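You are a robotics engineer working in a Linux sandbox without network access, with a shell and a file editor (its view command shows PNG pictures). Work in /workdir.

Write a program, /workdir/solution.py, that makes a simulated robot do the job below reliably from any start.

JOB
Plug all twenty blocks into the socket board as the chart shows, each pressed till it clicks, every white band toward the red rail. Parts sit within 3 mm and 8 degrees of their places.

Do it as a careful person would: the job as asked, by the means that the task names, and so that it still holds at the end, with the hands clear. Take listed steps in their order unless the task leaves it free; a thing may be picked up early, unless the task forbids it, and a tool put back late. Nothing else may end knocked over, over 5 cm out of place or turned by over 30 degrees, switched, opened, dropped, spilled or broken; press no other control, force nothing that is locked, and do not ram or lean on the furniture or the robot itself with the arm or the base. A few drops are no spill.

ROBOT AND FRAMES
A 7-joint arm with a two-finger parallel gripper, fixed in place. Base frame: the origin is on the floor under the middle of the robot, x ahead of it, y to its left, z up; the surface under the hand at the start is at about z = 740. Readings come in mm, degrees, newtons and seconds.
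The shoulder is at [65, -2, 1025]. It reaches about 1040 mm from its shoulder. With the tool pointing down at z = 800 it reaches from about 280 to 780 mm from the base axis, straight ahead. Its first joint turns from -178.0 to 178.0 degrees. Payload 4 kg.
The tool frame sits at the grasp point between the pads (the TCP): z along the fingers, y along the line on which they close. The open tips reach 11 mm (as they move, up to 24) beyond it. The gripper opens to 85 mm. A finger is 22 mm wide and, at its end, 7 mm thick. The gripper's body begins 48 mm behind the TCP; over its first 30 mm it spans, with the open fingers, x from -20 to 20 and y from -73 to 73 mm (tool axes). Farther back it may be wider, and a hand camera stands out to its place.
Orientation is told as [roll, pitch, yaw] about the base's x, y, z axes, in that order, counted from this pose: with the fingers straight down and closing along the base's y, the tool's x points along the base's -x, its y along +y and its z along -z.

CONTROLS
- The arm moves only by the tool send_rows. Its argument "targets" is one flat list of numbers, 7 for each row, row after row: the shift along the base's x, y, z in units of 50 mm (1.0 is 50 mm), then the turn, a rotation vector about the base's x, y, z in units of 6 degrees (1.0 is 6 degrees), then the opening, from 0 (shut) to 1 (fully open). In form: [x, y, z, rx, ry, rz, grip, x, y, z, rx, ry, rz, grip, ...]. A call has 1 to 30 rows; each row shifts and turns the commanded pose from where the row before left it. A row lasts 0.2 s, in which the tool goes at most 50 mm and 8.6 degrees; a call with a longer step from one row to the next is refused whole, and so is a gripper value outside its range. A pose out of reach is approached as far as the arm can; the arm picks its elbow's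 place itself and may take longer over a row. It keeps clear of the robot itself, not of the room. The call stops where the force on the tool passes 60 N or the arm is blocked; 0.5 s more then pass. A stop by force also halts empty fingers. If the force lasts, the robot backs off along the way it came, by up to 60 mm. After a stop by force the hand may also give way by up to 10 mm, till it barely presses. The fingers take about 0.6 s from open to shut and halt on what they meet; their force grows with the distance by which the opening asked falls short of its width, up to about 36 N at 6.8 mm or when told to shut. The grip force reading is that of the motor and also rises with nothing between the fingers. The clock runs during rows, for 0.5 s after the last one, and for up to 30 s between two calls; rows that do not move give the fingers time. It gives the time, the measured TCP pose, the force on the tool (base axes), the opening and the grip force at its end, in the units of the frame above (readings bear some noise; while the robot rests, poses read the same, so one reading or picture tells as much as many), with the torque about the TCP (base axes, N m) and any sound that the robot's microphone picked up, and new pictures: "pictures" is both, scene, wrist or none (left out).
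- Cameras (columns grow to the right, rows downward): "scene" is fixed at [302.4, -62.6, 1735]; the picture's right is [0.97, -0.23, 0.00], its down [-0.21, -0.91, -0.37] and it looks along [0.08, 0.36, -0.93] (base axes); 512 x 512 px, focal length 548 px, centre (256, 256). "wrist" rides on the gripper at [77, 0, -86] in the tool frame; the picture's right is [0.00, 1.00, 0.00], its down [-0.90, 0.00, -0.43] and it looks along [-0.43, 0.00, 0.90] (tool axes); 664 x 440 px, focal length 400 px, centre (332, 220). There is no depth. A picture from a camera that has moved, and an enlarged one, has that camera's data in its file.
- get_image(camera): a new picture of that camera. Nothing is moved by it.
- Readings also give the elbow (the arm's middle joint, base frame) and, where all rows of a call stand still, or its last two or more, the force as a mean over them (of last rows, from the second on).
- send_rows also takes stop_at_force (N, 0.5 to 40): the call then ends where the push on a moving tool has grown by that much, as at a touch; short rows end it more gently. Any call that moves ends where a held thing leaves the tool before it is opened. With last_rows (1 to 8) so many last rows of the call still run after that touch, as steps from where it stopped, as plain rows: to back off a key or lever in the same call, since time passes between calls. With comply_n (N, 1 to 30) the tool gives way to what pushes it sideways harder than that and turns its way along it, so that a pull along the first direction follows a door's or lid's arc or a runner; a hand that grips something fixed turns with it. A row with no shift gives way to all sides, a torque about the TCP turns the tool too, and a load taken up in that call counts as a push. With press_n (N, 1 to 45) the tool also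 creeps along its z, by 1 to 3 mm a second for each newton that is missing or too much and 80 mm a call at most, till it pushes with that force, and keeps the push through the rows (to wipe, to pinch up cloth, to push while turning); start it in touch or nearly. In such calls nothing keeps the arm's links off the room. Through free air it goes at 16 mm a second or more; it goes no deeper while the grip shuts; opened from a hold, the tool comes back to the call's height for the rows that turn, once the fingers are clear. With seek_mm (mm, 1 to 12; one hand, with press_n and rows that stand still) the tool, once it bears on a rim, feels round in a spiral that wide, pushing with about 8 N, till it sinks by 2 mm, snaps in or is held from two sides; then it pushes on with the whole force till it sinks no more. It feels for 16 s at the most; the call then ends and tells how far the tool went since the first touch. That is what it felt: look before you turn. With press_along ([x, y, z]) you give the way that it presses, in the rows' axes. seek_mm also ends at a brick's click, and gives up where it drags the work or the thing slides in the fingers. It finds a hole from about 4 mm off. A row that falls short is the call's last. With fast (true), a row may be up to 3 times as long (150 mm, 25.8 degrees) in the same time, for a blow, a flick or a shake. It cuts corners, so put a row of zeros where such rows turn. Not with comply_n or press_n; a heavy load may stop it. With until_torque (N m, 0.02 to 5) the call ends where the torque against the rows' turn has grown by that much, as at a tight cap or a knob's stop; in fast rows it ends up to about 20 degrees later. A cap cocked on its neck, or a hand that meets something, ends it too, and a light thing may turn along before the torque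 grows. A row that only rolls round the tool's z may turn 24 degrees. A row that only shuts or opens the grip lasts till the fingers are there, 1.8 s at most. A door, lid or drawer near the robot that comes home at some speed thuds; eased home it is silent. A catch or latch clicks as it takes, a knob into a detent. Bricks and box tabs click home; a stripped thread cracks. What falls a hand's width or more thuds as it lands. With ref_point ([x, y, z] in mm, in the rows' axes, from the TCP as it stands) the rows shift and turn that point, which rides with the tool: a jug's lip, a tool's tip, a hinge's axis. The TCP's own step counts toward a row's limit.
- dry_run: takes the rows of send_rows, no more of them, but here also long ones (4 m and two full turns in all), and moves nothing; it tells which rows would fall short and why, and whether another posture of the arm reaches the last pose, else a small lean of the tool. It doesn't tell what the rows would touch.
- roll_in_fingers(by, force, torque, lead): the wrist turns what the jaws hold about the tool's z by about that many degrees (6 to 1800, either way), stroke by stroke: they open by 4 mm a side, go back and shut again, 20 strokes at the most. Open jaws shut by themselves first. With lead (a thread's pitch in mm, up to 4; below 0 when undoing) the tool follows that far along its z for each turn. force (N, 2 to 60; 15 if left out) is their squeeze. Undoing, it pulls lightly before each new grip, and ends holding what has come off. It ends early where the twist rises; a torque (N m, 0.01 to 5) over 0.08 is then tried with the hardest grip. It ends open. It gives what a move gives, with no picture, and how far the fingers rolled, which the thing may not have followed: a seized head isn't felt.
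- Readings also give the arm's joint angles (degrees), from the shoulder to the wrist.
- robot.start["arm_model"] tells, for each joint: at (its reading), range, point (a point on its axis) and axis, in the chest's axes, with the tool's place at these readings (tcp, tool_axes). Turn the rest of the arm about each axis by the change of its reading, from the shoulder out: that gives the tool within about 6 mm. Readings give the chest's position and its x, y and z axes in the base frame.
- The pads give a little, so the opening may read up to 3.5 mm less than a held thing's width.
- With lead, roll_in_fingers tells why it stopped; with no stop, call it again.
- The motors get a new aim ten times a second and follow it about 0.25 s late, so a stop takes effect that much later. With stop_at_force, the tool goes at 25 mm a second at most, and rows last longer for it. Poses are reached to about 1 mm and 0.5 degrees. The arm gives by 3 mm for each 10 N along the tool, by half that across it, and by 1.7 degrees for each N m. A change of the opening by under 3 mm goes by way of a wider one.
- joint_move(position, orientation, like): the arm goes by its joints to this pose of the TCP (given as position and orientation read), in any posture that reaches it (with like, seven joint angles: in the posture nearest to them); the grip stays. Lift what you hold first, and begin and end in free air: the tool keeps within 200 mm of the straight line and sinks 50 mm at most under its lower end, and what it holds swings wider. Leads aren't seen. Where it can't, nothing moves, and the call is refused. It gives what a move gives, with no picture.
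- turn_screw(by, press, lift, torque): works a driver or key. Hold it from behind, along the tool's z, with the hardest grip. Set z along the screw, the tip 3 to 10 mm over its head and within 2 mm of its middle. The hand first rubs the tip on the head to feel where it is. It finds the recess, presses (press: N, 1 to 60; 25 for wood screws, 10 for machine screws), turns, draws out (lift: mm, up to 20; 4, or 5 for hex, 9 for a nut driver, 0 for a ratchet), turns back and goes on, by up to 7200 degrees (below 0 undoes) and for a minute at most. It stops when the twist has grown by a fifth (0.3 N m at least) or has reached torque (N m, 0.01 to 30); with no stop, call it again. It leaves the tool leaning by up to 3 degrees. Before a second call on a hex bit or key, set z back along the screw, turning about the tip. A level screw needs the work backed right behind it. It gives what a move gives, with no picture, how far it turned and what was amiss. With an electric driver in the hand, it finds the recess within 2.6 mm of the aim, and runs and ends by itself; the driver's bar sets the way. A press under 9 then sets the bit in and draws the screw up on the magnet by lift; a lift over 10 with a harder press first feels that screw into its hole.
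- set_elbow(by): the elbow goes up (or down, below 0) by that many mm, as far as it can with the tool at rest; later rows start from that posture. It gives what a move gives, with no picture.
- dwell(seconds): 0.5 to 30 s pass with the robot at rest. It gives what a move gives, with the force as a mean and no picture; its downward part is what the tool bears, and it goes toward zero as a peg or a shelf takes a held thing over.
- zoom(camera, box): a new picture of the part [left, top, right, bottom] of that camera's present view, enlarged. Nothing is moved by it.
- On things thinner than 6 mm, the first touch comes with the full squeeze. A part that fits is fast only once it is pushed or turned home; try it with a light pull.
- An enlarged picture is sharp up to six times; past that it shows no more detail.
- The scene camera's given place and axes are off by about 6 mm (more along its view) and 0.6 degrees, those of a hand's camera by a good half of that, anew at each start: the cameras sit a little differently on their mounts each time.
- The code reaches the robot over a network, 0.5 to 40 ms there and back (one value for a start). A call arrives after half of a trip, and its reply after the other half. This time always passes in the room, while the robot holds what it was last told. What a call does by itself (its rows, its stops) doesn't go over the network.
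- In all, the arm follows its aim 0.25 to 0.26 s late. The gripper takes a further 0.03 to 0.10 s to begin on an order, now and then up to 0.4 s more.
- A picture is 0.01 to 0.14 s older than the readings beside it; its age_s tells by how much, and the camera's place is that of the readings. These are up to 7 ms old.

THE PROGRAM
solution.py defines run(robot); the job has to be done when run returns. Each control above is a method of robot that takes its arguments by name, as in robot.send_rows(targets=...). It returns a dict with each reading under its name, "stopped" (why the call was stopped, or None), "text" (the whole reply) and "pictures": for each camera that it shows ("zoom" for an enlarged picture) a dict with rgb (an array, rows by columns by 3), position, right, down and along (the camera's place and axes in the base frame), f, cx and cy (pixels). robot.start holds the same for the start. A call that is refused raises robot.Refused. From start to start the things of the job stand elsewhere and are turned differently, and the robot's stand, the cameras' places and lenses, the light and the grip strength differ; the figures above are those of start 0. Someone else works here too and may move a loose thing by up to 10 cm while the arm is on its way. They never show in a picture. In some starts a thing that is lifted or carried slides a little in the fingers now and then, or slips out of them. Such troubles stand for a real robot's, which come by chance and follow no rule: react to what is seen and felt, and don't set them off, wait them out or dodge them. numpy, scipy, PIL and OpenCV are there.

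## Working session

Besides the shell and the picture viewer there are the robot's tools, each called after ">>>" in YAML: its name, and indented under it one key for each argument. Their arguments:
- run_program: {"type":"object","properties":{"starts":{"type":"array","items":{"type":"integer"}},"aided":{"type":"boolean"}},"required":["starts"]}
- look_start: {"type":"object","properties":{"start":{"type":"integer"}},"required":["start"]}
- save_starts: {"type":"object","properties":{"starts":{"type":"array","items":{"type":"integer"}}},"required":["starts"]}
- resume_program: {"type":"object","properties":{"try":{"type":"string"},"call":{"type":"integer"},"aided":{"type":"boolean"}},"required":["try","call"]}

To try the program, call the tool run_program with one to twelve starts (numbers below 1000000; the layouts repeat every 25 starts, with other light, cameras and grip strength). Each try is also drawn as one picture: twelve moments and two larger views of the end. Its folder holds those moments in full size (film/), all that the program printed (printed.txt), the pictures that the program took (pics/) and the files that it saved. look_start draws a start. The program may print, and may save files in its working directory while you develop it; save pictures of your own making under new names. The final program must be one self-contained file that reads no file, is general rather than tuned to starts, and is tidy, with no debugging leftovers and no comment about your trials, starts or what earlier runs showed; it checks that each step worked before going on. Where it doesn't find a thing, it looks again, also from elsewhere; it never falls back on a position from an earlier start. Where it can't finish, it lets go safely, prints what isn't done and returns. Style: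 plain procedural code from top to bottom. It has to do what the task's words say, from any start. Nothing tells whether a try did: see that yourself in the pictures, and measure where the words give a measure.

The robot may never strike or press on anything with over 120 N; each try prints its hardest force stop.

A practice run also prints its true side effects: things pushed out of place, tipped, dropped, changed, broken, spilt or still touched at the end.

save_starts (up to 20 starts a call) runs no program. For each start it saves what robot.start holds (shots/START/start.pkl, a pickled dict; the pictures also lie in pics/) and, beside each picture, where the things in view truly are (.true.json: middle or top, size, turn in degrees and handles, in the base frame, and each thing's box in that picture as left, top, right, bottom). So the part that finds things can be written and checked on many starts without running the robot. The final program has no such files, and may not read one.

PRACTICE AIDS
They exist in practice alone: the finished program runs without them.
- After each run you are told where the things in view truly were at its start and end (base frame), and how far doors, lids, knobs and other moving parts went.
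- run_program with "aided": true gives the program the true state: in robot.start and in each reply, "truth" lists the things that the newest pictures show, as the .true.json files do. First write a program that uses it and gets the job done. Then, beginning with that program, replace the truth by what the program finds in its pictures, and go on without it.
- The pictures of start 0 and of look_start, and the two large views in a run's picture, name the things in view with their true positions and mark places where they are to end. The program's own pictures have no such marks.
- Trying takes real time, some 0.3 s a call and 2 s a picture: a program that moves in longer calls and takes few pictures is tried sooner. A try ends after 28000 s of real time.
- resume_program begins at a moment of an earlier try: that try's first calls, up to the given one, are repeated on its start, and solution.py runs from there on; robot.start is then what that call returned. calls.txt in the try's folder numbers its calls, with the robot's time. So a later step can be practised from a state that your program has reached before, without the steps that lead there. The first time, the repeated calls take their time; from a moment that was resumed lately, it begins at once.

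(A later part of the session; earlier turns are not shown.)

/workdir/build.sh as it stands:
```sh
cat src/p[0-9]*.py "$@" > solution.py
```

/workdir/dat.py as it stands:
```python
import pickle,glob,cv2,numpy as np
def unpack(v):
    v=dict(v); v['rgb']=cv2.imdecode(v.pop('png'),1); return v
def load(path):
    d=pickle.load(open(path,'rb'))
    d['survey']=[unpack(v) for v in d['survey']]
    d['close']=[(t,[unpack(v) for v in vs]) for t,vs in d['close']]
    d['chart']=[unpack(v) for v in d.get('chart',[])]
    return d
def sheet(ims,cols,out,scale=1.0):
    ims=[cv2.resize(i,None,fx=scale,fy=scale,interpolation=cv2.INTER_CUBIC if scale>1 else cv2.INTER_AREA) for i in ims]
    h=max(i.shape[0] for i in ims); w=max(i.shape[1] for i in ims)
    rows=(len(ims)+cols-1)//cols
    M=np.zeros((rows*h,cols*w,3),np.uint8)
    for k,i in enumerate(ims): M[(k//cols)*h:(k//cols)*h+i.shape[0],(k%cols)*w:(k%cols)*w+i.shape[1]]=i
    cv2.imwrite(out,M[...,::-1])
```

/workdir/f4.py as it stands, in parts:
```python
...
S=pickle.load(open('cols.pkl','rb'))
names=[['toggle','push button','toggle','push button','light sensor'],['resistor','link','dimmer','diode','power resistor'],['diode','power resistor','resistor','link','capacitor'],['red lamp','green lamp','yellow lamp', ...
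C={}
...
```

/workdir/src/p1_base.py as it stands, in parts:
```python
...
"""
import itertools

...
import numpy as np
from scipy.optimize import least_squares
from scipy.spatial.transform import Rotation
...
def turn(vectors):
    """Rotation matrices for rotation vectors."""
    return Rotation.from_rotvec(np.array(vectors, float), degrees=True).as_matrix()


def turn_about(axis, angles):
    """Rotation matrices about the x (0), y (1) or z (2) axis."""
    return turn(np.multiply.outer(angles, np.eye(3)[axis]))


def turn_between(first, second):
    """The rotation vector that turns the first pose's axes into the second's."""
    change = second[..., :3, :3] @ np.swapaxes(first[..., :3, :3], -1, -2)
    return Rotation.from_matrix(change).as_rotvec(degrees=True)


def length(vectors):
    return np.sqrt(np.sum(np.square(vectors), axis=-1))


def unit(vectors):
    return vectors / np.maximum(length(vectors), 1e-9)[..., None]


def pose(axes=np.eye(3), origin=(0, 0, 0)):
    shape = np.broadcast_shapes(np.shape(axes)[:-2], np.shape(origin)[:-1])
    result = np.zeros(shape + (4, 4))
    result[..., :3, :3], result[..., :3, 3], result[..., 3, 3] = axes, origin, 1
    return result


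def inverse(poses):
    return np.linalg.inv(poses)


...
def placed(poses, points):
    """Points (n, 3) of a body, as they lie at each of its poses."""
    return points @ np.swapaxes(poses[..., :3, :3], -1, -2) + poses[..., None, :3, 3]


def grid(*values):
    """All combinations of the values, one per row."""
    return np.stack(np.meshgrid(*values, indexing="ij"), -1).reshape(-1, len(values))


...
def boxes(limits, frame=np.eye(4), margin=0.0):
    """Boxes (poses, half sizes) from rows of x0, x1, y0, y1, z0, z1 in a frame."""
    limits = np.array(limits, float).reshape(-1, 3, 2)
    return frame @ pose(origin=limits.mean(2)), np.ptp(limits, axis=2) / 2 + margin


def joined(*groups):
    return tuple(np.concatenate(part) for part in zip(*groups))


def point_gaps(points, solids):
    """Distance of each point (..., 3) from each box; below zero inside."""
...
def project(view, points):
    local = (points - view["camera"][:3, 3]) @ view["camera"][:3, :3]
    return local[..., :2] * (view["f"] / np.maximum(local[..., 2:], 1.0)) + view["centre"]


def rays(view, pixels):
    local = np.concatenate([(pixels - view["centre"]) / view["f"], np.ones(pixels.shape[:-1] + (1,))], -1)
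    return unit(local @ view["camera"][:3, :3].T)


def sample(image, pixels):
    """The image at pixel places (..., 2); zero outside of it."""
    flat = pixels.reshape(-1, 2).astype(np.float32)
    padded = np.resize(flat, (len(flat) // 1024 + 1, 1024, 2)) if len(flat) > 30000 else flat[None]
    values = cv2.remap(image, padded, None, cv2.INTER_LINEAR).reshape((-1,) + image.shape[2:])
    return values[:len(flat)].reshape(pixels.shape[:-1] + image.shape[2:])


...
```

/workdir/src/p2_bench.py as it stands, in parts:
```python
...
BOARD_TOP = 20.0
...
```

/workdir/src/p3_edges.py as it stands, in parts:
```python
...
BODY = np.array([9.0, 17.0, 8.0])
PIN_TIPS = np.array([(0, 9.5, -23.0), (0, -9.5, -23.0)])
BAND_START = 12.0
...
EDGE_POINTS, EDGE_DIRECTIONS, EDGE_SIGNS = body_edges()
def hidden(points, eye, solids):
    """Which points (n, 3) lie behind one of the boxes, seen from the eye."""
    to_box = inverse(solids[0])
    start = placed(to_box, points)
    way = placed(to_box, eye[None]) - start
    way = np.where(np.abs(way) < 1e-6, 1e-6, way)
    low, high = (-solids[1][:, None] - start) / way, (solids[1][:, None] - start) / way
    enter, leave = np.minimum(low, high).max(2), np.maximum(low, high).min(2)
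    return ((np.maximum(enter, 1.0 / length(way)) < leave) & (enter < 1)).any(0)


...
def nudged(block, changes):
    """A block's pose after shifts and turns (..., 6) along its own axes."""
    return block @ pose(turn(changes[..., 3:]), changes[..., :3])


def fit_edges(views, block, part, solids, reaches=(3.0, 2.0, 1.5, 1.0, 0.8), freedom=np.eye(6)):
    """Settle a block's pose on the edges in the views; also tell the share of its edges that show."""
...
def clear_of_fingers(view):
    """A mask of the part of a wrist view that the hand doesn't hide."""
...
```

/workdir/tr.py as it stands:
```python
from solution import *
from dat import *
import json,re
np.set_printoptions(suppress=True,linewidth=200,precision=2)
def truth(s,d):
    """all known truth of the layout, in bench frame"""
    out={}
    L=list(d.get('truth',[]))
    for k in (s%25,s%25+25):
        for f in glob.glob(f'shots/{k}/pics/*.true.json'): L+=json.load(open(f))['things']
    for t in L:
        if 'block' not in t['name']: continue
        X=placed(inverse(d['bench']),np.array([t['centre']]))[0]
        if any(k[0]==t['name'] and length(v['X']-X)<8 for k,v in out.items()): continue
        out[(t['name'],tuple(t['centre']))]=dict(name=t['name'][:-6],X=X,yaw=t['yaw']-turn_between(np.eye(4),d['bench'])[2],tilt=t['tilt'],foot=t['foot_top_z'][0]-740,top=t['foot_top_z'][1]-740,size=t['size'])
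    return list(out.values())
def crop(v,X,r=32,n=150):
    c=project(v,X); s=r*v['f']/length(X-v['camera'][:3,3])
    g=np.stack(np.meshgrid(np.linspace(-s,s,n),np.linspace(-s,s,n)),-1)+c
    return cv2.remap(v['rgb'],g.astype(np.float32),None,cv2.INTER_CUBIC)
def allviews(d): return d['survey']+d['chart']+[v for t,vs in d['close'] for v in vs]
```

```bash
cd /workdir; python3 - <<'E'
s=open('src/p3_edges.py').read()
s=s.replace('''    """Which points (n, 3) lie behind one of the boxes, seen from the eye."""''','''    """Which points (n, 3) lie behind one of the boxes, seen from an eye (or from one for each)."""''')
s=s.replace("placed(to_box, eye[None]) - start","placed(to_box, eye.reshape(-1, 3)) - start")
open('src/p3_edges.py','w').write(s)
E
cat > src/p4_blocks.py <<'E'


# ---------------------------------------------------------------- colours

TABLE_COLOUR = np.array([150.0, 150.0, 135.0])
PAINTS = {"black": (43, 45, 48), "grey": (112, 120, 129), "white": (200, 206, 206), "pink": (194, 118, 152),
          "tan": (186, 166, 120), "teal": (30, 126, 135), "purple": (99, 62, 150), "brown": (105, 70, 50),
          "blue": (38, 79, 161), "red": (182, 44, 40), "green": (47, 131, 62), "yellow": (212, 180, 30),
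          "orange": (201, 105, 34), "pale blue": (147, 188, 204), "sky": (90, 140, 185), "cream": (208, 205, 166),
          "rust": (147, 66, 39), "copper": (160, 100, 60), "steel": (160, 163, 163), "navy": (35, 45, 75)}
# For each kind: how many, the body's paint, the paint and size (half x, half y, height) of its part, and if banded.
KINDS = {"toggle": (2, "black", "steel", (3, 3.5, 15), False),
         "push button": (2, "grey", "red", (5, 5, 7), False),
         "light sensor": (1, "pink", "rust", (3.5, 3.5, 3), False),
         "resistor": (2, "tan", "sky", (2.2, 6, 4), False),
         "link": (2, "white", "copper", (1.2, 10, 4), False),
         "dimmer": (1, "teal", "black", (5.5, 5.5, 13), False),
         "diode": (2, "purple", "black", (2.5, 4.5, 5), True),
         "power resistor": (2, "brown", "white", (4.5, 11, 9), False),
         "capacitor": (1, "blue", "navy", (5, 5, 17), True),
         "red lamp": (1, "red", "red", (4.5, 4.5, 11), True),
         "green lamp": (1, "green", "green", (4.5, 4.5, 11), True),
         "yellow lamp": (1, "yellow", "yellow", (4.5, 4.5, 11), True),
         "buzzer": (1, "orange", "black", (6.5, 6.5, 9), True),
         "bulb": (1, "pale blue", "cream", (5, 5, 17), False)}
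COLOUR_BINS = (24, 52, 52)


def colour_bins(rgb):
    """The bin of each white-balanced colour, by lightness and two hue axes that are finest near grey."""
    red, green, blue = np.moveaxis(np.log(np.maximum(rgb, 0) + 12, dtype=np.float32), -1, 0)
    places = [((red + green + blue) / 3 - 2.9) / 0.12, np.arcsinh((red - green) / 0.12) / 0.13 + 26,
              np.arcsinh(((red + green) / 2 - blue) / 0.12) / 0.13 + 26]
    return np.ravel_multi_index([place.astype(int) for place in places], COLOUR_BINS, mode="clip")


def colour_shares(bins):
    counts = np.bincount(bins.ravel(), minlength=np.prod(COLOUR_BINS)).astype(np.float32)
    return gaussian_filter(counts.reshape(COLOUR_BINS), 0.9, mode="nearest").ravel() / max(bins.size, 1)


def paint_shares(paint, gain):
    """The colours that a paint takes in light and shade, with gloss and with light off the table."""
    random, count = np.random.default_rng(0), 60000
    side = random.random((count, 1)) < 0.4
    shade = np.where(side, 0.58, 0.9) * np.exp(random.normal(0, 0.2, (count, 1)))
    tint = np.array([1.03, 1.0, 0.88]) ** (random.random((count, 1)) * np.where(side, 1.1, 0.15))
    gloss = np.exp(random.normal(-5.2, 1.6, (count, 1))) * shade ** 2
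    light = ((np.array(PAINTS[paint]) / 255 * shade) ** 2.2 + gloss) ** (1 / 2.2) * tint * 255
    light = light * np.exp(random.normal(0, 0.01, (count, 3))) + random.normal(0, 1.0, (count, 3))
    return colour_shares(colour_bins(np.minimum(light, 255 * gain)))


def redrawn(job, view, axes, target, step, size):
    """A view as a camera at its place but with other axes would show it, at so many mm a pixel at the target."""
    eye = view["camera"][:3, 3]
    local = (target - eye) @ axes
    focal = local[2] / step
    result = {"camera": pose(axes, eye), "f": focal, "centre": (size - 1) / 2 - local[:2] / step}
    pixels = project(view, eye + 1000 * rays(result, grid(np.arange(size), np.arange(size))[:, ::-1]))
    pixels = pixels.reshape(size, size, 2)
    result["rgb"] = sample(view["rgb"], pixels) * job["gain"].astype(np.float32)
    result["clear"] = sample(view["clear"], pixels) > 250
    result["ground"] = np.zeros((size, size), np.uint8)
    for number, solids in enumerate(job["fixed"].values(), 1):
        for frame, half in zip(*solids):
            corners = np.clip(project(result, placed(frame, grid(*[(-1, 1)] * 3) * half)), -9000, 9000)
            cv2.fillConvexPoly(result["ground"], cv2.convexHull(np.round(corners).astype(np.int32)), number)
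    return result


def seen_from_above(job, view):
    eye, along = view["camera"][:3, 3], view["camera"][:3, 2]
    middle = eye + along * (eye[2] - 20) / max(-along[2], 0.5)
    return redrawn(job, view, np.diag([1.0, -1.0, -1.0]), np.r_[middle[:2], 20], 1.5, 380)


def learn_colours(job, views):
    """Balance the colours on the table round the board, and learn what colours each ground has."""
    places = grid(np.arange(-250, 320, 6), np.arange(-220, 185, 6), [0])
    places = places[point_gaps(places, joined(*job["fixed"].values())).min(1) > 15]
    colours = [sample(view["rgb"], project(view, places))[sample(view["clear"], project(view, places)) > 250]
               for view in views]
    job["gain"] = TABLE_COLOUR / np.median(np.concatenate(colours), 0)
    tops = [seen_from_above(job, view) for view in views]
    bins = np.concatenate([colour_bins(top["rgb"][top["clear"]]) for top in tops])
    grounds = np.concatenate([top["ground"][top["clear"]] for top in tops])
    job["grounds"] = np.array([colour_shares(bins[grounds == number]) for number in range(len(job["fixed"]) + 1)])
    job["grounds"] = 0.97 * job["grounds"] + 0.03 * job["grounds"][0] + 0.1 / job["grounds"].shape[1]
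    job["paints"] = {paint: paint_shares(paint, job["gain"]) for paint in PAINTS}


def paint_maps(job, view, paints):
    """For each paint, how much more a pixel of a redrawn view looks like it than like the ground: -1 to 1."""
    bins = colour_bins(view["rgb"])
    ground = job["grounds"][view["ground"], bins]
    return [np.clip(np.log(job["paints"][paint][bins] / ground + 1e-3) / 2, -1, 1) * view["clear"] for paint in paints]


# ---------------------------------------------------------------- finding blocks

def part_box(kind):
    x, y, height = KINDS[kind][3]
    return boxes([(-x, x, -y, y, BODY[2], BODY[2] + height)])


def face_points(solid, pitch):
    """Points all over a box, each with its outward normal times its area."""
    middle, half = solid[0][0, :3, 3], solid[1][0]
    counts = np.maximum(np.round(2 * half / pitch), 1)
    points, normals = [], []
    for axis, side in grid((0, 1, 2), (-1, 1)):
        spots = grid(*[[side] if other == axis else (np.arange(count) + 0.5) / count * 2 - 1
                       for other, count in enumerate(counts)])
        points.append(middle + spots * half)
        normals.append(np.tile(np.eye(3)[axis] * side * 4 * half.prod() / half[axis] / len(spots), (len(spots), 1)))
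    return np.concatenate(points), np.concatenate(normals)


@functools.cache
def block_model(kind):
    """Points on a block's faces and edges, and how much of each shows from each of 11 x 11 x 11 directions."""
    body, part = (np.eye(4)[None], BODY[None]), part_box(kind)
    (skin, normals), (extra, extra_normals) = face_points(body, 4.3), face_points(part, 4.3)
    layers = np.r_[(skin[:, 1] > BAND_START) * KINDS[kind][4], np.full(len(extra), 2)]
    skin, normals = np.vstack([skin, extra]), np.vstack([normals, 2 * extra_normals])
    pins = grid([0], PIN_TIPS[:, 1], (-11, -14, -17, -20))
    edges, axes = np.vstack([EDGE_POINTS, pins]), np.r_[EDGE_DIRECTIONS.argmax(1), np.full(len(pins), 2)]
    ways = unit(grid(*[np.linspace(-1, 1, 11)] * 3))
    facing = np.where(EDGE_SIGNS == 0, -1, EDGE_SIGNS * ways[:, None])
    shown = np.clip(facing.max(2) / 0.25, 0, 1) * np.where(np.sort(facing, 2)[..., 1] > 0.1, 0.5, 1)
    weights = np.hstack([np.maximum(ways @ normals.T, 0) / 800,
                         np.hstack([shown, np.full((len(ways), len(pins)), 1.5)]) * np.sqrt(1 - ways[:, axes] ** 2) / 32])
    points = np.vstack([skin, edges])
    cores = joined((body[0], body[1] - 0.5), part)
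    weights[hidden(np.tile(points, (len(ways), 1)), np.repeat(ways * 300, len(points), 0), cores).reshape(weights.shape)] = 0
    return {"points": np.c_[points, np.ones(len(points))].T.astype(np.float32), "layers": layers, "axes": axes,
            "weights": weights.astype(np.float32)}


def patch_round(job, view, kind, place):
    """A view's surroundings of a place as maps of a kind's paints and of the edges' directions."""
    along = unit(place - view["camera"][:3, 3])
    right = unit(np.cross(view["camera"][:3, 1], along))
    patch = redrawn(job, view, np.array([right, np.cross(along, right), along]).T, place, 1.0, 104)
    patch["paints"] = np.vstack(paint_maps(job, patch, (KINDS[kind][1], "white", KINDS[kind][2]))).astype(np.float32)
    image = cv2.GaussianBlur(np.log(patch["rgb"] + 20), (0, 0), 0.6)
    image = 2 * image - image.mean(2, keepdims=True)
    across, down = cv2.Sobel(image, -1, 1, 0) / 8, cv2.Sobel(image, -1, 0, 1) / 8
    doubled = np.dstack([(across ** 2 - down ** 2).sum(2), (2 * across * down).sum(2)])
    whole = cv2.erode(patch["clear"].astype(np.uint8), np.ones((5, 5), np.uint8))[..., None]
    patch["edges"] = doubled / (length(doubled)[..., None] + 0.07 ** 2) * whole
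    return patch


def match_scores(patches, kind, blocks, blur):
    """How well a block at each of the poses explains the patches' (paints, edges)."""
    model = block_model(kind)
    count = len(model["layers"])
    scores = np.zeros((2, len(blocks)))
    for patch in patches:
        local = (inverse(patch["camera"]) @ blocks)[:, :3].astype(np.float32)
        way = -unit(np.einsum("nij,ni->nj", local[:, :, :3], local[:, :, 3]))
        weights = model["weights"][np.round(way * 5 + 5).astype(int) @ (121, 11, 1)]
        x, y, z = np.moveaxis((local.reshape(-1, 4) @ model["points"]).reshape(len(blocks), 3, -1), 1, 0)
        scale, middle = np.float32(patch["f"]) / z, np.float32(patch["centre"][0])
        columns, rows = x * scale + middle, np.clip(y * scale + middle, 0, 103)
        paints = cv2.remap(cv2.GaussianBlur(patch["paints"], (0, 0), 0.7 * blur), columns[:, :count],
                           rows[:, :count] + np.float32(104 * model["layers"]), cv2.INTER_LINEAR)
        edges = cv2.remap(cv2.GaussianBlur(patch["edges"], (0, 0), blur) * np.float32(np.hypot(1, 0.8 * blur)),
                          columns[:, count:], rows[:, count:], cv2.INTER_LINEAR)
        angle = 2 * np.arctan2(local[:, 1, :3], local[:, 0, :3])
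        edges = edges[..., 0] * np.cos(angle)[:, model["axes"]] + edges[..., 1] * np.sin(angle)[:, model["axes"]]
        scores += np.einsum("nk,nk->n", weights[:, :count], paints), -np.einsum("nk,nk->n", weights[:, count:], edges)
    return scores / len(patches)


def likely_places(job, views, kinds, corner, far_corner):
    """For each kind, the places (score, x, y, z) within a box where several views show a blob of its paints."""
    spans = [np.arange(low, high + 1, 5.0) for low, high in zip(corner, far_corner)] + [np.arange(9, 35, 5.0)]
    places = grid(*spans)
    votes, counts = np.zeros((len(kinds), len(places)), np.float32), np.zeros(len(places))
    for view in views:
        inside = np.nonzero(sample(view["clear"], project(view, places)) > 250)[0]
        top = seen_from_above(job, view)
        pixels = project(top, places[inside])
        inside, pixels = inside[(np.abs(pixels - 190) < 185).all(1)], pixels[(np.abs(pixels - 190) < 185).all(1)]
        if not len(inside):
            continue
        counts[inside] += 1
        for row, kind in enumerate(kinds):
            body, part = (np.maximum(image, 0).astype(np.float32) for image in paint_maps(job, top, KINDS[kind][1:3]))
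            blob = cv2.blur(cv2.blur(body, (11, 11)), (9, 9)) - 1.4 * cv2.blur(body, (45, 45))
            spot = cv2.blur(part, (7, 7)) - 2 * cv2.blur(part, (25, 25))
            spot = cv2.blur(cv2.dilate(np.clip(spot, 0, 0.2), np.ones((13, 13), np.uint8)), (9, 9))
            votes[row, inside] += sample(blob + spot * (1 if KINDS[kind][2] in ("black", "steel", "white") else 1.5), pixels)
    free = point_gaps(places, joined(*job["tall"].values())).min(1) > 5
    votes = (votes / (counts + 1) * (counts >= 2) * free).reshape(len(kinds), *map(len, spans))
    peaks = (votes == maximum_filter(votes, (1, 7, 7, 11))) & (votes > 0.04)
    found = [np.c_[vote[peak], places[peak.ravel()]] for vote, peak in zip(votes, peaks)]
    return {kind: rows[np.argsort(-rows[:, 0])] for kind, rows in zip(kinds, found)}


def views_of(job, views, place, most=6):
    """The nearest views that show a place."""
    tall = joined(*job["tall"].values())
    around = place + grid((-10, 10), (-10, 10), [0])
    showing = [view for view in views if (sample(view["clear"], project(view, around)) > 250).sum() >= 3
               and not hidden(place[None], view["camera"][:3, 3], tall)[0]]
    return sorted(showing, key=lambda view: length(place - view["camera"][:3, 3]))[:most]


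def distinct(blocks, scores, most, apart):
    """The best poses that are turned against each other by more than an angle."""
    chosen, scores = [], scores.copy()
    while len(chosen) < most and scores.max() > -np.inf:
        chosen.append(blocks[scores.argmax()])
        scores[np.einsum("nij,ij->n", blocks[:, :3, :3], chosen[-1][:3, :3]) > 1 + 2 * np.cos(np.radians(apart))] = -np.inf
    return np.array(chosen)


def climb(patches, kind, blocks, sizes):
    """Improve each pose by random steps of shrinking size."""
    random = np.random.default_rng(0)
    for size in sizes:
        steps = random.normal(0, size, (len(blocks), 40, 6)) * (1, 1, 1, 3, 5, 3)
        steps[:, 0] = 0
        tries = blocks[:, None] @ pose(turn(steps[..., 3:].reshape(-1, 3)).reshape(-1, 40, 3, 3), steps[..., :3])
        scores = match_scores(patches, kind, tries.reshape(-1, 4, 4), max(size, 1.0)).sum(0).reshape(-1, 40)
        best = np.take_along_axis(steps, np.argsort(-scores, 1)[:, :5, None], 1)
        blocks = nudged(blocks, np.average(best, 1, (8, 5, 3, 2, 1)))
    return blocks, scores.max(1)


TURNS = grid(np.arange(0, 360, 18), (0, -25, 25, -55, 55, -85, 85), np.arange(0, 360, 22.5))
TURNS = TURNS[(np.abs(TURNS[:, 1]) < 30) | (TURNS[:, 0] % 36 == 0) & (TURNS[:, 2] % 45 == 0)]
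TURNS = turn_about(2, TURNS[:, 0]) @ turn_about(0, TURNS[:, 1]) @ turn_about(1, TURNS[:, 2])
TWINS = pose(np.concatenate([turn_about(1, np.arange(0, 360, 90)) @ turn_about(2, flip) for flip in (0, 180)]))


def fit_block(job, views, kind, place, solids):
    """The pose in which a block of a kind, near a place, explains the views best, with its scores."""
    views = views_of(job, views, place)
    if len(views) < 2:
        return None
    patches = [patch_round(job, view, kind, place) for view in views]
    blocks = pose(TURNS, place)
    blocks = distinct(blocks, match_scores(patches, kind, blocks, 4.0).sum(0), 10, 35)
    blocks = distinct(*climb(patches, kind, blocks, (3.5, 3.0, 2.3)), 3, 15)
    blocks, scores = climb(patches, kind, blocks, (2.0, 1.5))
    blocks = (blocks[:2, None] @ TWINS[:8 if KINDS[kind][4] else 4]).reshape(-1, 4, 4) if False else blocks
    best = blocks[scores.argmax()] @ TWINS[:8 if KINDS[kind][4] else 4]
    blocks = distinct(*climb(patches, kind, np.concatenate([blocks, best[1:]]), (1.5, 1.2, 0.9)), 3, 12)
    fits = [fit_edges(views, block, part_box(kind), solids, (2.5, 1.5, 1.0)) for block in blocks]
    blocks, shares = map(np.array, zip(*fits))
    paints, edges = match_scores(patches, kind, blocks, 1.0)
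    best = np.argmax(paints + edges + shares)
    return {"kind": kind, "pose": blocks[best], "paint": paints[best], "edge": edges[best], "share": shares[best],
            "views": len(views), "margin": np.diff(np.sort(paints + edges + shares))[-1] if len(blocks) > 1 else 9}
E
sed -i 's/^import itertools/import functools\nimport itertools/; s/^from scipy.optimize import least_squares/from scipy.ndimage import gaussian_filter, maximum_filter\nfrom scipy.optimize import least_squares, linear_sum_assignment/' src/p1_base.py
cat > src/p5_room.py <<'E'


# ---------------------------------------------------------------- the chart, the racks and the solar kit

CHART_LEAN = pose(turn_about(0, 60))
CHART_ICONS = grid(np.arange(5) * 78.9 - 179.7, 235.4 - np.arange(4) * 60.0, [0])
RACK_TOP = 17.0
RACK_SLOTS = (-26.0, 26.0)
PANEL_LEAN = pose(turn_about(0, 30), (0, 0, 108))


def locate(views, images, marks, middle, ranges, steps):
    """The pose (shifted and turned on the table) at which marks (points, weight, channel) collect most of the images."""
    best, steps = np.array(middle, float), np.array(steps, float)
    moves = grid(*[np.arange(-reach, reach + 0.01, step) for reach, step in zip(ranges, steps)])
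    for stage in range(4):
        tries = best + moves
        scores = np.zeros(len(tries))
        for part in np.array_split(np.arange(len(tries)), len(tries) // 4000 + 1):
            frames = pose(turn_about(2, tries[part, 2]), tries[part] * (1, 1, 0))
            for points, weight, channel in marks:
                total, count = 0.0, 0.0
                for view, image in zip(views, images):
                    pixels = project(view, placed(frames, points))
                    clear = sample(view["clear"], pixels) > 250
                    total, count = total + sample(image[channel], pixels) * clear, count + clear
                scores[part] += weight * np.mean(total / np.maximum(count, 1), 1)
        best = tries[scores >= scores.max() - 0.01].mean(0)
        steps = steps / 2
        moves = grid(*[np.arange(-3, 4)] * 3) * steps
    return pose(turn_about(2, best[2]), best * (1, 1, 0)), scores.max()


def tints(view):
    """How red and how blue each pixel of a view is, from 0 to 1."""
    red, green, blue = np.moveaxis(np.log(view["rgb"] + np.float32(8)), 2, 0)
    return [cv2.blur(np.clip(share, 0, 1), (3, 3))
            for share in ((red - np.maximum(green, blue) - 0.25) / 0.4, (blue - red - 0.3) / 0.3)]


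def find_chart(views):
    """The pose of the chart's foot, from its red and its blue line, and how well they match."""
    marks = []
    for channel, height in enumerate((271.4, 20.3)):
        for xs, weight in ((np.linspace(-170, 170, 7), 0.3), ((-192, 192), 0.2), ((-204, 204), -0.2)):
            marks.append((placed(CHART_LEAN, grid(xs, [height], [0])), weight, channel))
    return locate(views, [tints(view) for view in views], marks, (0, 240, 0), (140, 100, 21), (14, 5, 1.5))


def find_rack(views, side):
    """The pose of the rack on one side of the board, from its two dark slots, and how well they match."""
    views = [view for view in views if length(view["camera"][:2, 3] - (170 * side, 0)) < 230]
    greys = [np.log(view["rgb"][..., 0] + np.float32(8)) for view in views]
    images = [[cv2.blur(np.clip(cv2.morphologyEx(grey, cv2.MORPH_BLACKHAT, np.ones((17, 17))) / 0.6, 0, 1), (3, 3))]
              for grey in greys]
    marks = [(grid(RACK_SLOTS, np.linspace(-130, 130, 6), [RACK_TOP]), 0.7, 0),
             (grid(RACK_SLOTS, (-151, 151), [RACK_TOP]), 0.3, 0), (grid(RACK_SLOTS, (-159, 159), [RACK_TOP]), -0.3, 0),
             (grid((-31, -21, 21, 31), (-100, 0, 100), [RACK_TOP]), -0.5, 0)]
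    return locate(views, images, marks, (180 * side, 0, 0), (36, 60, 6), (3, 12, 1.5))


def find_solar_panel(job, views):
    """The pose of the solar panel that stands on the bench, and how well it matches."""
    views = [view for view in views if abs(view["camera"][0, 3]) > 200]
    rim = np.vstack([grid((-64, 64), (-30, 0, 30), [0]), grid((-40, 0, 40), (-49, 49), [0])])
    marks = [(placed(PANEL_LEAN, grid(np.linspace(-52, 52, 4), (-37, -5, 37), [0])), 1.0, 1),
             (placed(PANEL_LEAN, rim), -0.7, 1)]
    return locate(views, [tints(view) for view in views], marks, (350, 100, 0), (140, 160, 8), (8, 8, 8))


def read_chart(job, views, chart):
    """The kind of block that each cell of the board takes, by the colours of the chart's icons."""
    kinds = [kind for kind in KINDS for _ in range(KINDS[kind][0])]
    spots = np.vstack([grid(np.linspace(-9, 9, 5), (-22, -20), [0]), grid((-11.3, 11.3), (-14, -8, 0, 8), [0])])
    costs = []
    for icon in CHART_ICONS:
        points = placed(chart @ CHART_LEAN, icon + spots)
        colours = np.concatenate([sample(view["rgb"], project(view, points))[sample(view["clear"], project(view, points)) > 250]
                                  for view in views])
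        if len(colours) < 6:
            return None
        bins = colour_bins(colours * job["gain"])
        costs.append([-np.log(job["paints"][KINDS[kind][1]][bins] + 1e-7).mean() for kind in kinds])
    return [kinds[index] for index in linear_sum_assignment(costs)[1]]


def furnish(job, chart, racks, panel):
    """Note the room that the found things take."""
    job["racks"] = racks
    job["tall"] = {"chart": joined(boxes([(-212, 212, -5, 309, -12, 1)], chart @ CHART_LEAN),
                                   boxes([(-190, 190, 20, 200, 0, 25), (-150, 150, 60, 200, 0, 100)], chart))}
    if panel is not None:
        job["tall"]["solar kit"] = joined(
            boxes([(-61, 61, -46, 46, -6, 2)], panel @ PANEL_LEAN),
            boxes([(-52, 52, -52, 42, 0, 85), (52, 400, -52, 60, 0, 90), (20, 400, 85, 300, 0, 30)], panel),
            boxes([(25, 400, 0, 320, -40, 3)], panel @ pose(origin=(0, 85, 0)) @ CHART_LEAN))
    job["fixed"] = {"racks": joined(*[boxes([(-41, 41, -155, 155, 0, RACK_TOP)], rack) for rack in racks]),
                    "board": boxes([(-104.5, 104.5, -111, 111, 0, BOARD_TOP)]), "tall": joined(*job["tall"].values())}
E
sh build.sh; cat > f5.py <<'E'
from tr import *
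import time,sys
def setup(d):
    for v in allviews(d): v['clear']=clear_of_fingers(v)
    job={'bench':d['bench'],'arm':d['arm']}
    t0=time.time(); chart,cs=find_chart(d['chart']); t1=time.time()
    racks=[find_rack(d['survey'],sd) for sd in (-1,1)]; t2=time.time()
    panel,ps=find_solar_panel(job,d['survey']); t3=time.time()
    furnish(job,chart,[r[0] for r in racks],panel); learn_colours(job,d['survey']); t4=time.time()
    job['wanted']=read_chart(job,d['chart'],chart)
    f=lambda P,s:np.r_[P[:2,3],turn_between(np.eye(4),P)[2],s]
    print(f(chart,cs),f(*racks[0]),f(*racks[1]),f(panel,ps),np.diff([t0,t1,t2,t3,t4]),hash(tuple(job['wanted']))%1000,flush=True)
    return job
if __name__=='__main__':
  for s in range(100,112):
    d=load(f'runs/011_start{s}/data.pkl'); job=setup(d); pickle.dump(job,open(f'runs/011_start{s}/job.pkl','wb'))
  print(job['wanted'])
  ims=[]
  for v in [d['survey'][i] for i in (9,16,17,18,19)]+d['chart'][:1]:
    im=v['rgb'].copy()
    for fr,h in zip(*joined(*job['fixed'].values())):
        C=grid(*[(-1,1)]*3); P=project(v,placed(fr,C*h))
        for i in range(8):
            for j in range(i):
                if np.abs(C[i]-C[j]).sum()==2: cv2.line(im,tuple(P[i].clip(-9e3,9e3).astype(int)),tuple(P[j].clip(-9e3,9e3).astype(int)),(255,0,255))
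    ims.append(im)
  sheet(ims,3,'v/m.png')
E
python3 f5.py
```

```text
[ 20.64 225.52   4.39   1.  ] [-178.17  -20.17    0.06    0.89] [177.88 -21.     0.1    0.87] [364.8  134.4    0.6    0.64] [0.51 0.6  0.3  2.15] 314
[ 67.44 203.53  -7.45   1.  ] [-178.32  -19.71   -0.09    0.89] [177.73 -21.21   0.07   0.82] [329.67 134.33   0.67   0.55] [0.49 0.57 0.29 1.83] 314
[-18.09 220.02  -9.46   1.  ] [-178.18  -19.65    0.03    0.82] [177.85 -20.88   0.14   0.86] [364.75 134.     1.25   0.7 ] [0.5  0.57 0.27 1.83] 314
[  3.45 225.56   2.08   1.  ] [-178.1   -19.5     0.07    0.78] [177.5  -21.79  -0.24   0.83] [329.5  134.25   0.75   0.51] [0.48 0.53 0.27 1.69] 314
[ 17.17 203.09  -6.17   1.  ] [-178.42  -18.33   -0.07    0.82] [177.92 -20.35   0.18   0.86] [329.5  134.     1.5    0.62] [0.53 0.6  0.28 1.76] 314
[ 69.18 194.1    1.87   1.  ] [-178.5   -18.4    -0.03    0.83] [177.98 -20.29   0.11   0.87] [329.67 134.     0.83   0.49] [0.5  0.59 0.29 1.79] 314
[ 29.99 175.87  -0.73   1.  ] [-178.41  -17.47    0.02    0.77] [177.97 -20.44  -0.05   0.83] [329.67 134.     0.33   0.48] [0.51 0.6  0.31 1.8 ] 314
[ 87.74 207.82   6.89   1.  ] [-178.46  -19.64   -0.08    0.87] [177.81 -21.     0.03   0.88] [329.5  134.     0.5    0.52] [0.52 0.59 0.3  1.86] 314
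[ 33.13 189.6   -0.04   1.  ] [-178.19  -19.69   -0.17    0.78] [177.87 -21.27  -0.05   0.84] [387.   135.67   0.67   0.71] [0.49 0.56 0.29 1.73] 314
[ 26.31 190.98  -2.31   1.  ] [-178.29  -17.4    -0.05    0.8 ] [177.93 -21.     0.11   0.87] [330.   134.33   1.33   0.62] [0.49 0.58 0.3  1.77] 314
[-26.35 222.01  -1.44   1.  ] [-178.38  -19.38   -0.11    0.82] [177.84 -22.88   0.19   0.85] [330.   134.33   1.33   0.6 ] [0.53 0.6  0.31 1.92] 314
[-38.17 214.98  -0.2    1.  ] [-178.29  -19.44   -0.18    0.88] [177.88 -20.14   0.08   0.85] [329.   134.     0.5    0.46] [0.54 0.57 0.32 1.8 ] 314
['toggle', 'resistor', 'diode', 'red lamp', 'push button', 'link', 'power resistor', 'green lamp', 'toggle', 'dimmer', 'resistor', 'yellow lamp', 'push button', 'diode', 'link', 'buzzer', 'light sensor', 'power resistor', 'capacitor', 'bulb']
```

View /workdir/v/m.png

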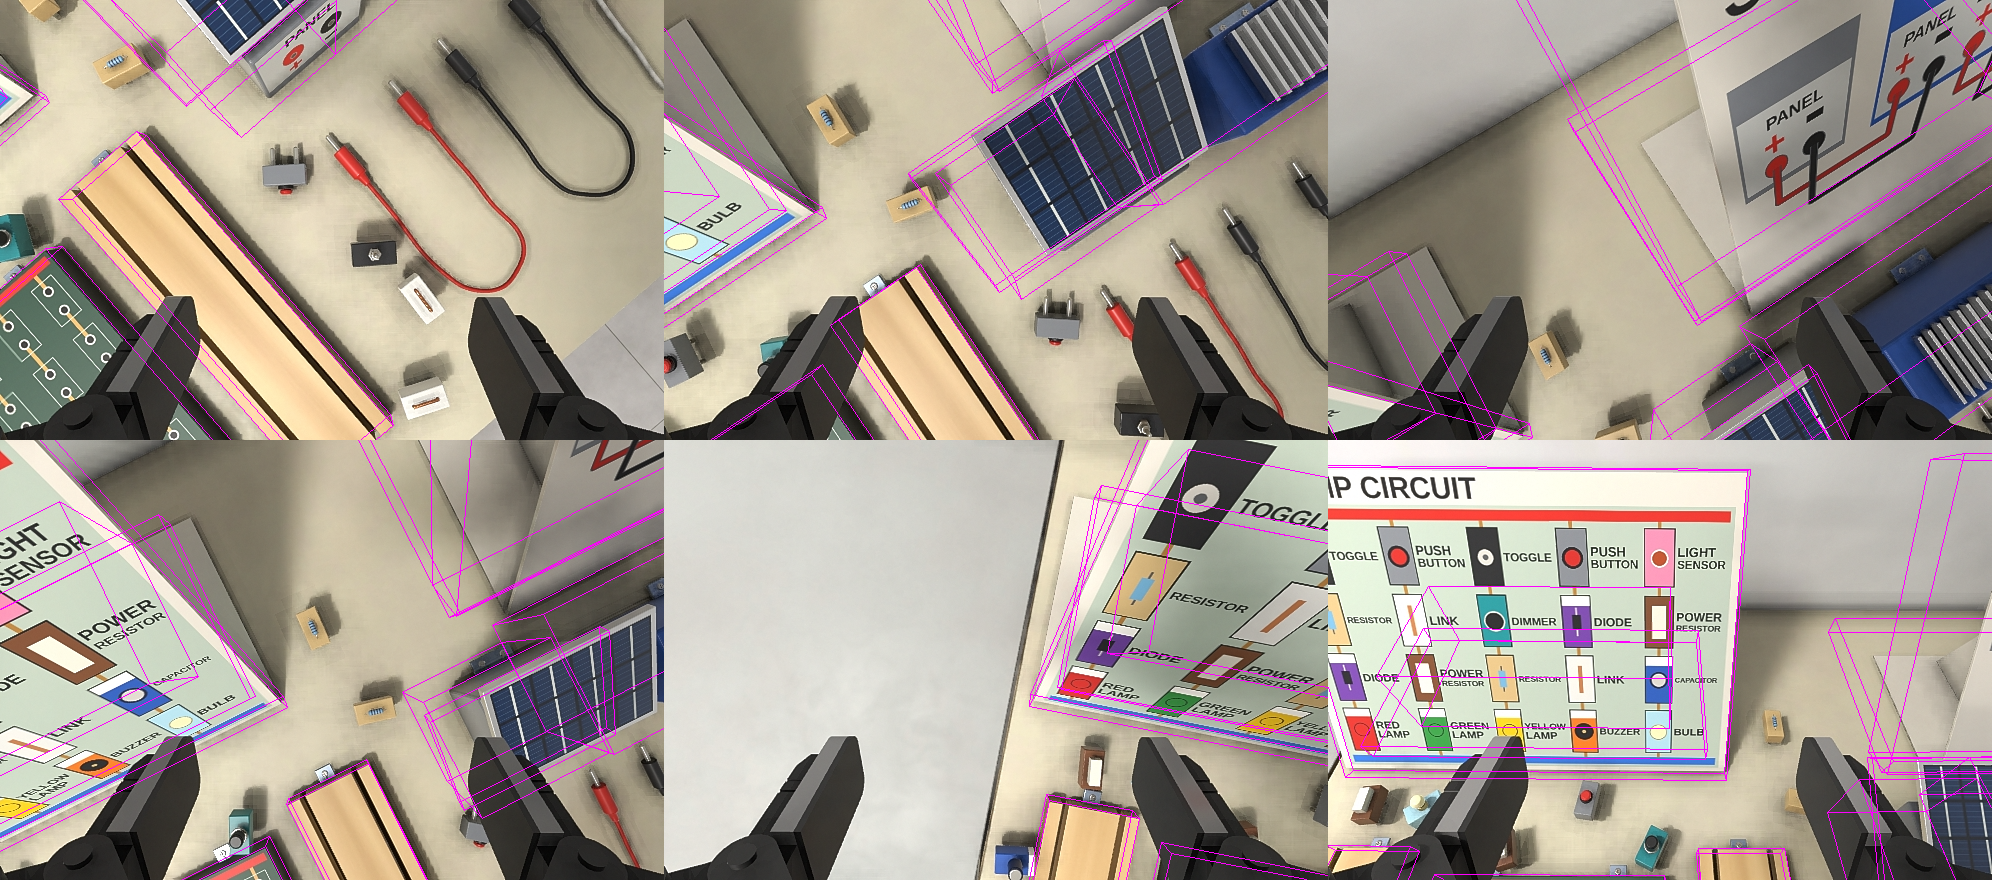

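```bash
cd /workdir; python3 - <<'E'
s=open('src/p5_room.py').read()
old=s[s.index('def find_solar_panel'):s.index('def read_chart')]
new='''def find_solar_panel(views):
    """The pose of the solar panel that stands on the bench, from its blue face, and how well that matches."""
    views = [view for view in views if abs(view["camera"][0, 3]) > 200]
    images = [[cv2.morphologyEx(tints(view)[1], cv2.MORPH_CLOSE, np.ones((7, 7)))] for view in views]
    rim = np.vstack([grid((-61, 61), (-30, -10, 10, 30), [0]), grid((-40, 0, 40), (-47, 47), [0])])
    marks = [(placed(PANEL_LEAN, grid(np.linspace(-52, 52, 5), np.linspace(-37, 37, 4), [0])), 1.0, 0),
             (placed(PANEL_LEAN, rim), -0.6, 0)]
    return locate(views, images, marks, (350, 100, 0), (140, 160, 8), (7, 8, 8))


'''
s=s.replace(old,new).replace("(-190, 190, 20, 200, 0, 25), (-150, 150, 60, 200, 0, 100)","(-212, 212, 5, 215, 0, 8), (-150, 150, 60, 200, 0, 100)")
open('src/p5_room.py','w').write(s)
s=open('src/p4_blocks.py').read()
s=s.replace('''    blocks = (blocks[:2, None] @ TWINS[:8 if KINDS[kind][4] else 4]).reshape(-1, 4, 4) if False else blocks
''','')
open('src/p4_blocks.py','w').write(s)
E
sed -i 's/find_solar_panel(job,/find_solar_panel(/' f5.py; sh build.sh; python3 f5.py | cut -c 88-140
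cat > f6.py <<'E'
from tr import *
import time,sys
def drawn(v,B,kind,n=150):
    X=B[:3,3]; im=crop(v,X,32,n); c=project(v,X); s=32*v['f']/length(X-v['camera'][:3,3])
    f=lambda P:(((project(v,placed(B,np.array(P,float)))-c)/s+1)*(n-1)/2*16).round().astype(int)
    C=grid(*[(-1,1)]*3); P=f(C*BODY); eye=placed(inverse(B),v['camera'][:3,3][None])[0]
    for i in range(8):
        for j in range(i):
            if np.abs(C[i]-C[j]).sum()==2 and ((C[i]+C[j])/2*eye>BODY).any(): cv2.line(im,tuple(P[i]),tuple(P[j]),(0,255,255) if (C[i,1]>0 and C[j,1]>0 and KINDS[kind][4]) else (255,0,255),1,cv2.LINE_AA,4)
    for y in (9.5,-9.5): a,b=f([(0,y,-8),(0,y,-23)]); cv2.line(im,tuple(a),tuple(b),(0,255,0),1,cv2.LINE_AA,4)
    return im
def get(s):
    d=load(glob.glob(f'runs/*_start{s}/data.pkl')[-1]); job=pickle.load(open(glob.glob(f'runs/*_start{s}/job.pkl')[-1],'rb'))
    for v in allviews(d): v['clear']=clear_of_fingers(v)
    return d,job
if __name__=='__main__':
  for s in map(int,sys.argv[1:]):
    d,job=get(s); T=truth(s,d); vs=d['survey']+d['chart']
    t0=time.time(); L=likely_places(job,vs,list(KINDS),(-340,-250),(460,310)); print(s,'places',round(time.time()-t0,1))
    for k in KINDS:
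        tt=[t for t in T if t['name']==k]; o=[]
        for t in tt:
            dist=length(L[k][:,1:3]-t['X'][:2]) if len(L[k]) else np.array([99]); i=dist.argmin(); o.append((int(i),int(dist[i])))
        print('  ',k.ljust(15),L[k][:7,0],o)
E
python3 f6.py 100 101
```

```text
 0.87] [344.58 134.09   0.32   0.63] [0.77 0.91 0.51 
 0.82] [343.48 133.1   -0.25   0.52] [0.5  0.59 0.44 
 0.86] [344.92 133.45   0.54   0.62] [0.54 0.64 0.49 
 0.83] [342.66 133.12   0.27   0.45] [0.54 0.5  0.45 
 0.86] [344.31 133.93   0.11   0.57] [0.55 0.63 0.43 
 0.87] [343.48 133.64  -0.14   0.42] [0.46 0.59 0.48 
 0.83] [342.75 133.18   0.     0.41] [0.46 0.56 0.48 
 0.88] [344.14 134.17   0.43   0.5 ] [0.55 0.46 0.45 
 0.84] [362.47 133.75   0.5    0.81] [0.48 0.53 0.4  
 0.87] [343.41 133.04   0.61   0.56] [0.27 0.31 0.33 
 0.85] [344.44 133.9    0.49   0.59] [0.27 0.31 0.27 
 0.85] [342.97 133.44  -0.7    0.41] [0.26 0.3  0.27 
reen lamp', 'toggle', 'dimmer', 'resistor', 'yellow l
100 places 6.0
   toggle          [0.61 0.52 0.45 0.4  0.37 0.34 0.3 ] [(0, 5), (1, 3)]
   push button     [0.59 0.55 0.36 0.36 0.28 0.27 0.27] [(0, 5), (1, 3)]
   light sensor    [0.65 0.26 0.24 0.24 0.23 0.23 0.23] []
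   resistor        [0.67 0.61 0.28 0.27 0.25 0.24 0.23] [(0, 4), (1, 5)]
   link            [0.49 0.42 0.37 0.34 0.28 0.26 0.25] [(2, 2), (3, 8)]
   dimmer          [0.6  0.26 0.26 0.18 0.18 0.18 0.17] [(0, 4)]
   diode           [0.61 0.58 0.18 0.18 0.18 0.18 0.18] [(0, 9), (1, 6)]
   power resistor  [0.48 0.46 0.35 0.23 0.22 0.21 0.19] [(0, 2)]
   capacitor       [0.61 0.28 0.26 0.24 0.23 0.23 0.22] []
   red lamp        [0.71 0.68 0.55 0.55 0.54 0.53 0.52] [(0, 7)]
   green lamp      [0.86 0.5  0.09] [(0, 5)]
   yellow lamp     [0.7  0.58 0.3  0.1  0.05] [(0, 7)]
   buzzer          [0.55 0.4  0.18 0.18 0.18 0.18 0.18] [(0, 11)]
   bulb            [0.69 0.44 0.24 0.23 0.2  0.18 0.16] []
101 places 6.0
   toggle          [0.56 0.45 0.45 0.33 0.32 0.32 0.3 ] [(0, 6), (1, 7)]
   push button     [0.59 0.56 0.36 0.36 0.35 0.29 0.28] [(0, 5), (1, 8)]
   light sensor    [0.69 0.27 0.24 0.23 0.22 0.22 0.22] [(0, 6)]
   resistor        [0.69 0.59 0.27 0.26 0.22 0.22 0.21] [(1, 6), (0, 4)]
   link            [0.62 0.52 0.45 0.34 0.27 0.27 0.24] [(1, 6), (5, 9)]
   dimmer          [0.54 0.32 0.27 0.26 0.2  0.2  0.18] [(0, 7)]
   diode           [0.6  0.41 0.18 0.18 0.18 0.18 0.18] [(1, 5), (0, 7)]
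   power resistor  [0.6  0.37 0.29 0.26 0.21 0.19 0.18] [(1, 9), (0, 6)]
   capacitor       [0.77 0.25 0.24 0.23 0.2  0.2  0.19] []
   red lamp        [0.83 0.65 0.56 0.55 0.54 0.53 0.52] [(0, 6)]
   green lamp      [0.8  0.5  0.18] [(0, 4)]
   yellow lamp     [0.65 0.54 0.14] [(0, 3)]
   buzzer          [0.59 0.41 0.18 0.17 0.17 0.17 0.17] [(0, 6)]
   bulb            [0.67 0.46 0.25 0.21 0.19 0.17 0.16] []
```

```bash
cd /workdir; python3 - <<'E'
from f6 import *
ims=[]
for s in (103,111):
    d,job=get(s)
    for i in (9,16,17,18):
        v=d['survey'][i]; m=cv2.morphologyEx(tints(v)[1], cv2.MORPH_CLOSE, np.ones((7, 7)))
        im=v['rgb'].copy(); im[...,0]=np.maximum(im[...,0],m*255)
        P=project(v,placed(pose(origin=(365,134,0))@PANEL_LEAN,np.array([(-60,-45,0),(60,-45,0),(60,45,0),(-60,45,0.)])))
        cv2.polylines(im,[P.astype(np.int32)],True,(0,255,0)); ims.append(im)
sheet(ims,4,'v/m.png',.7)
E
```

```text
(no output)
```

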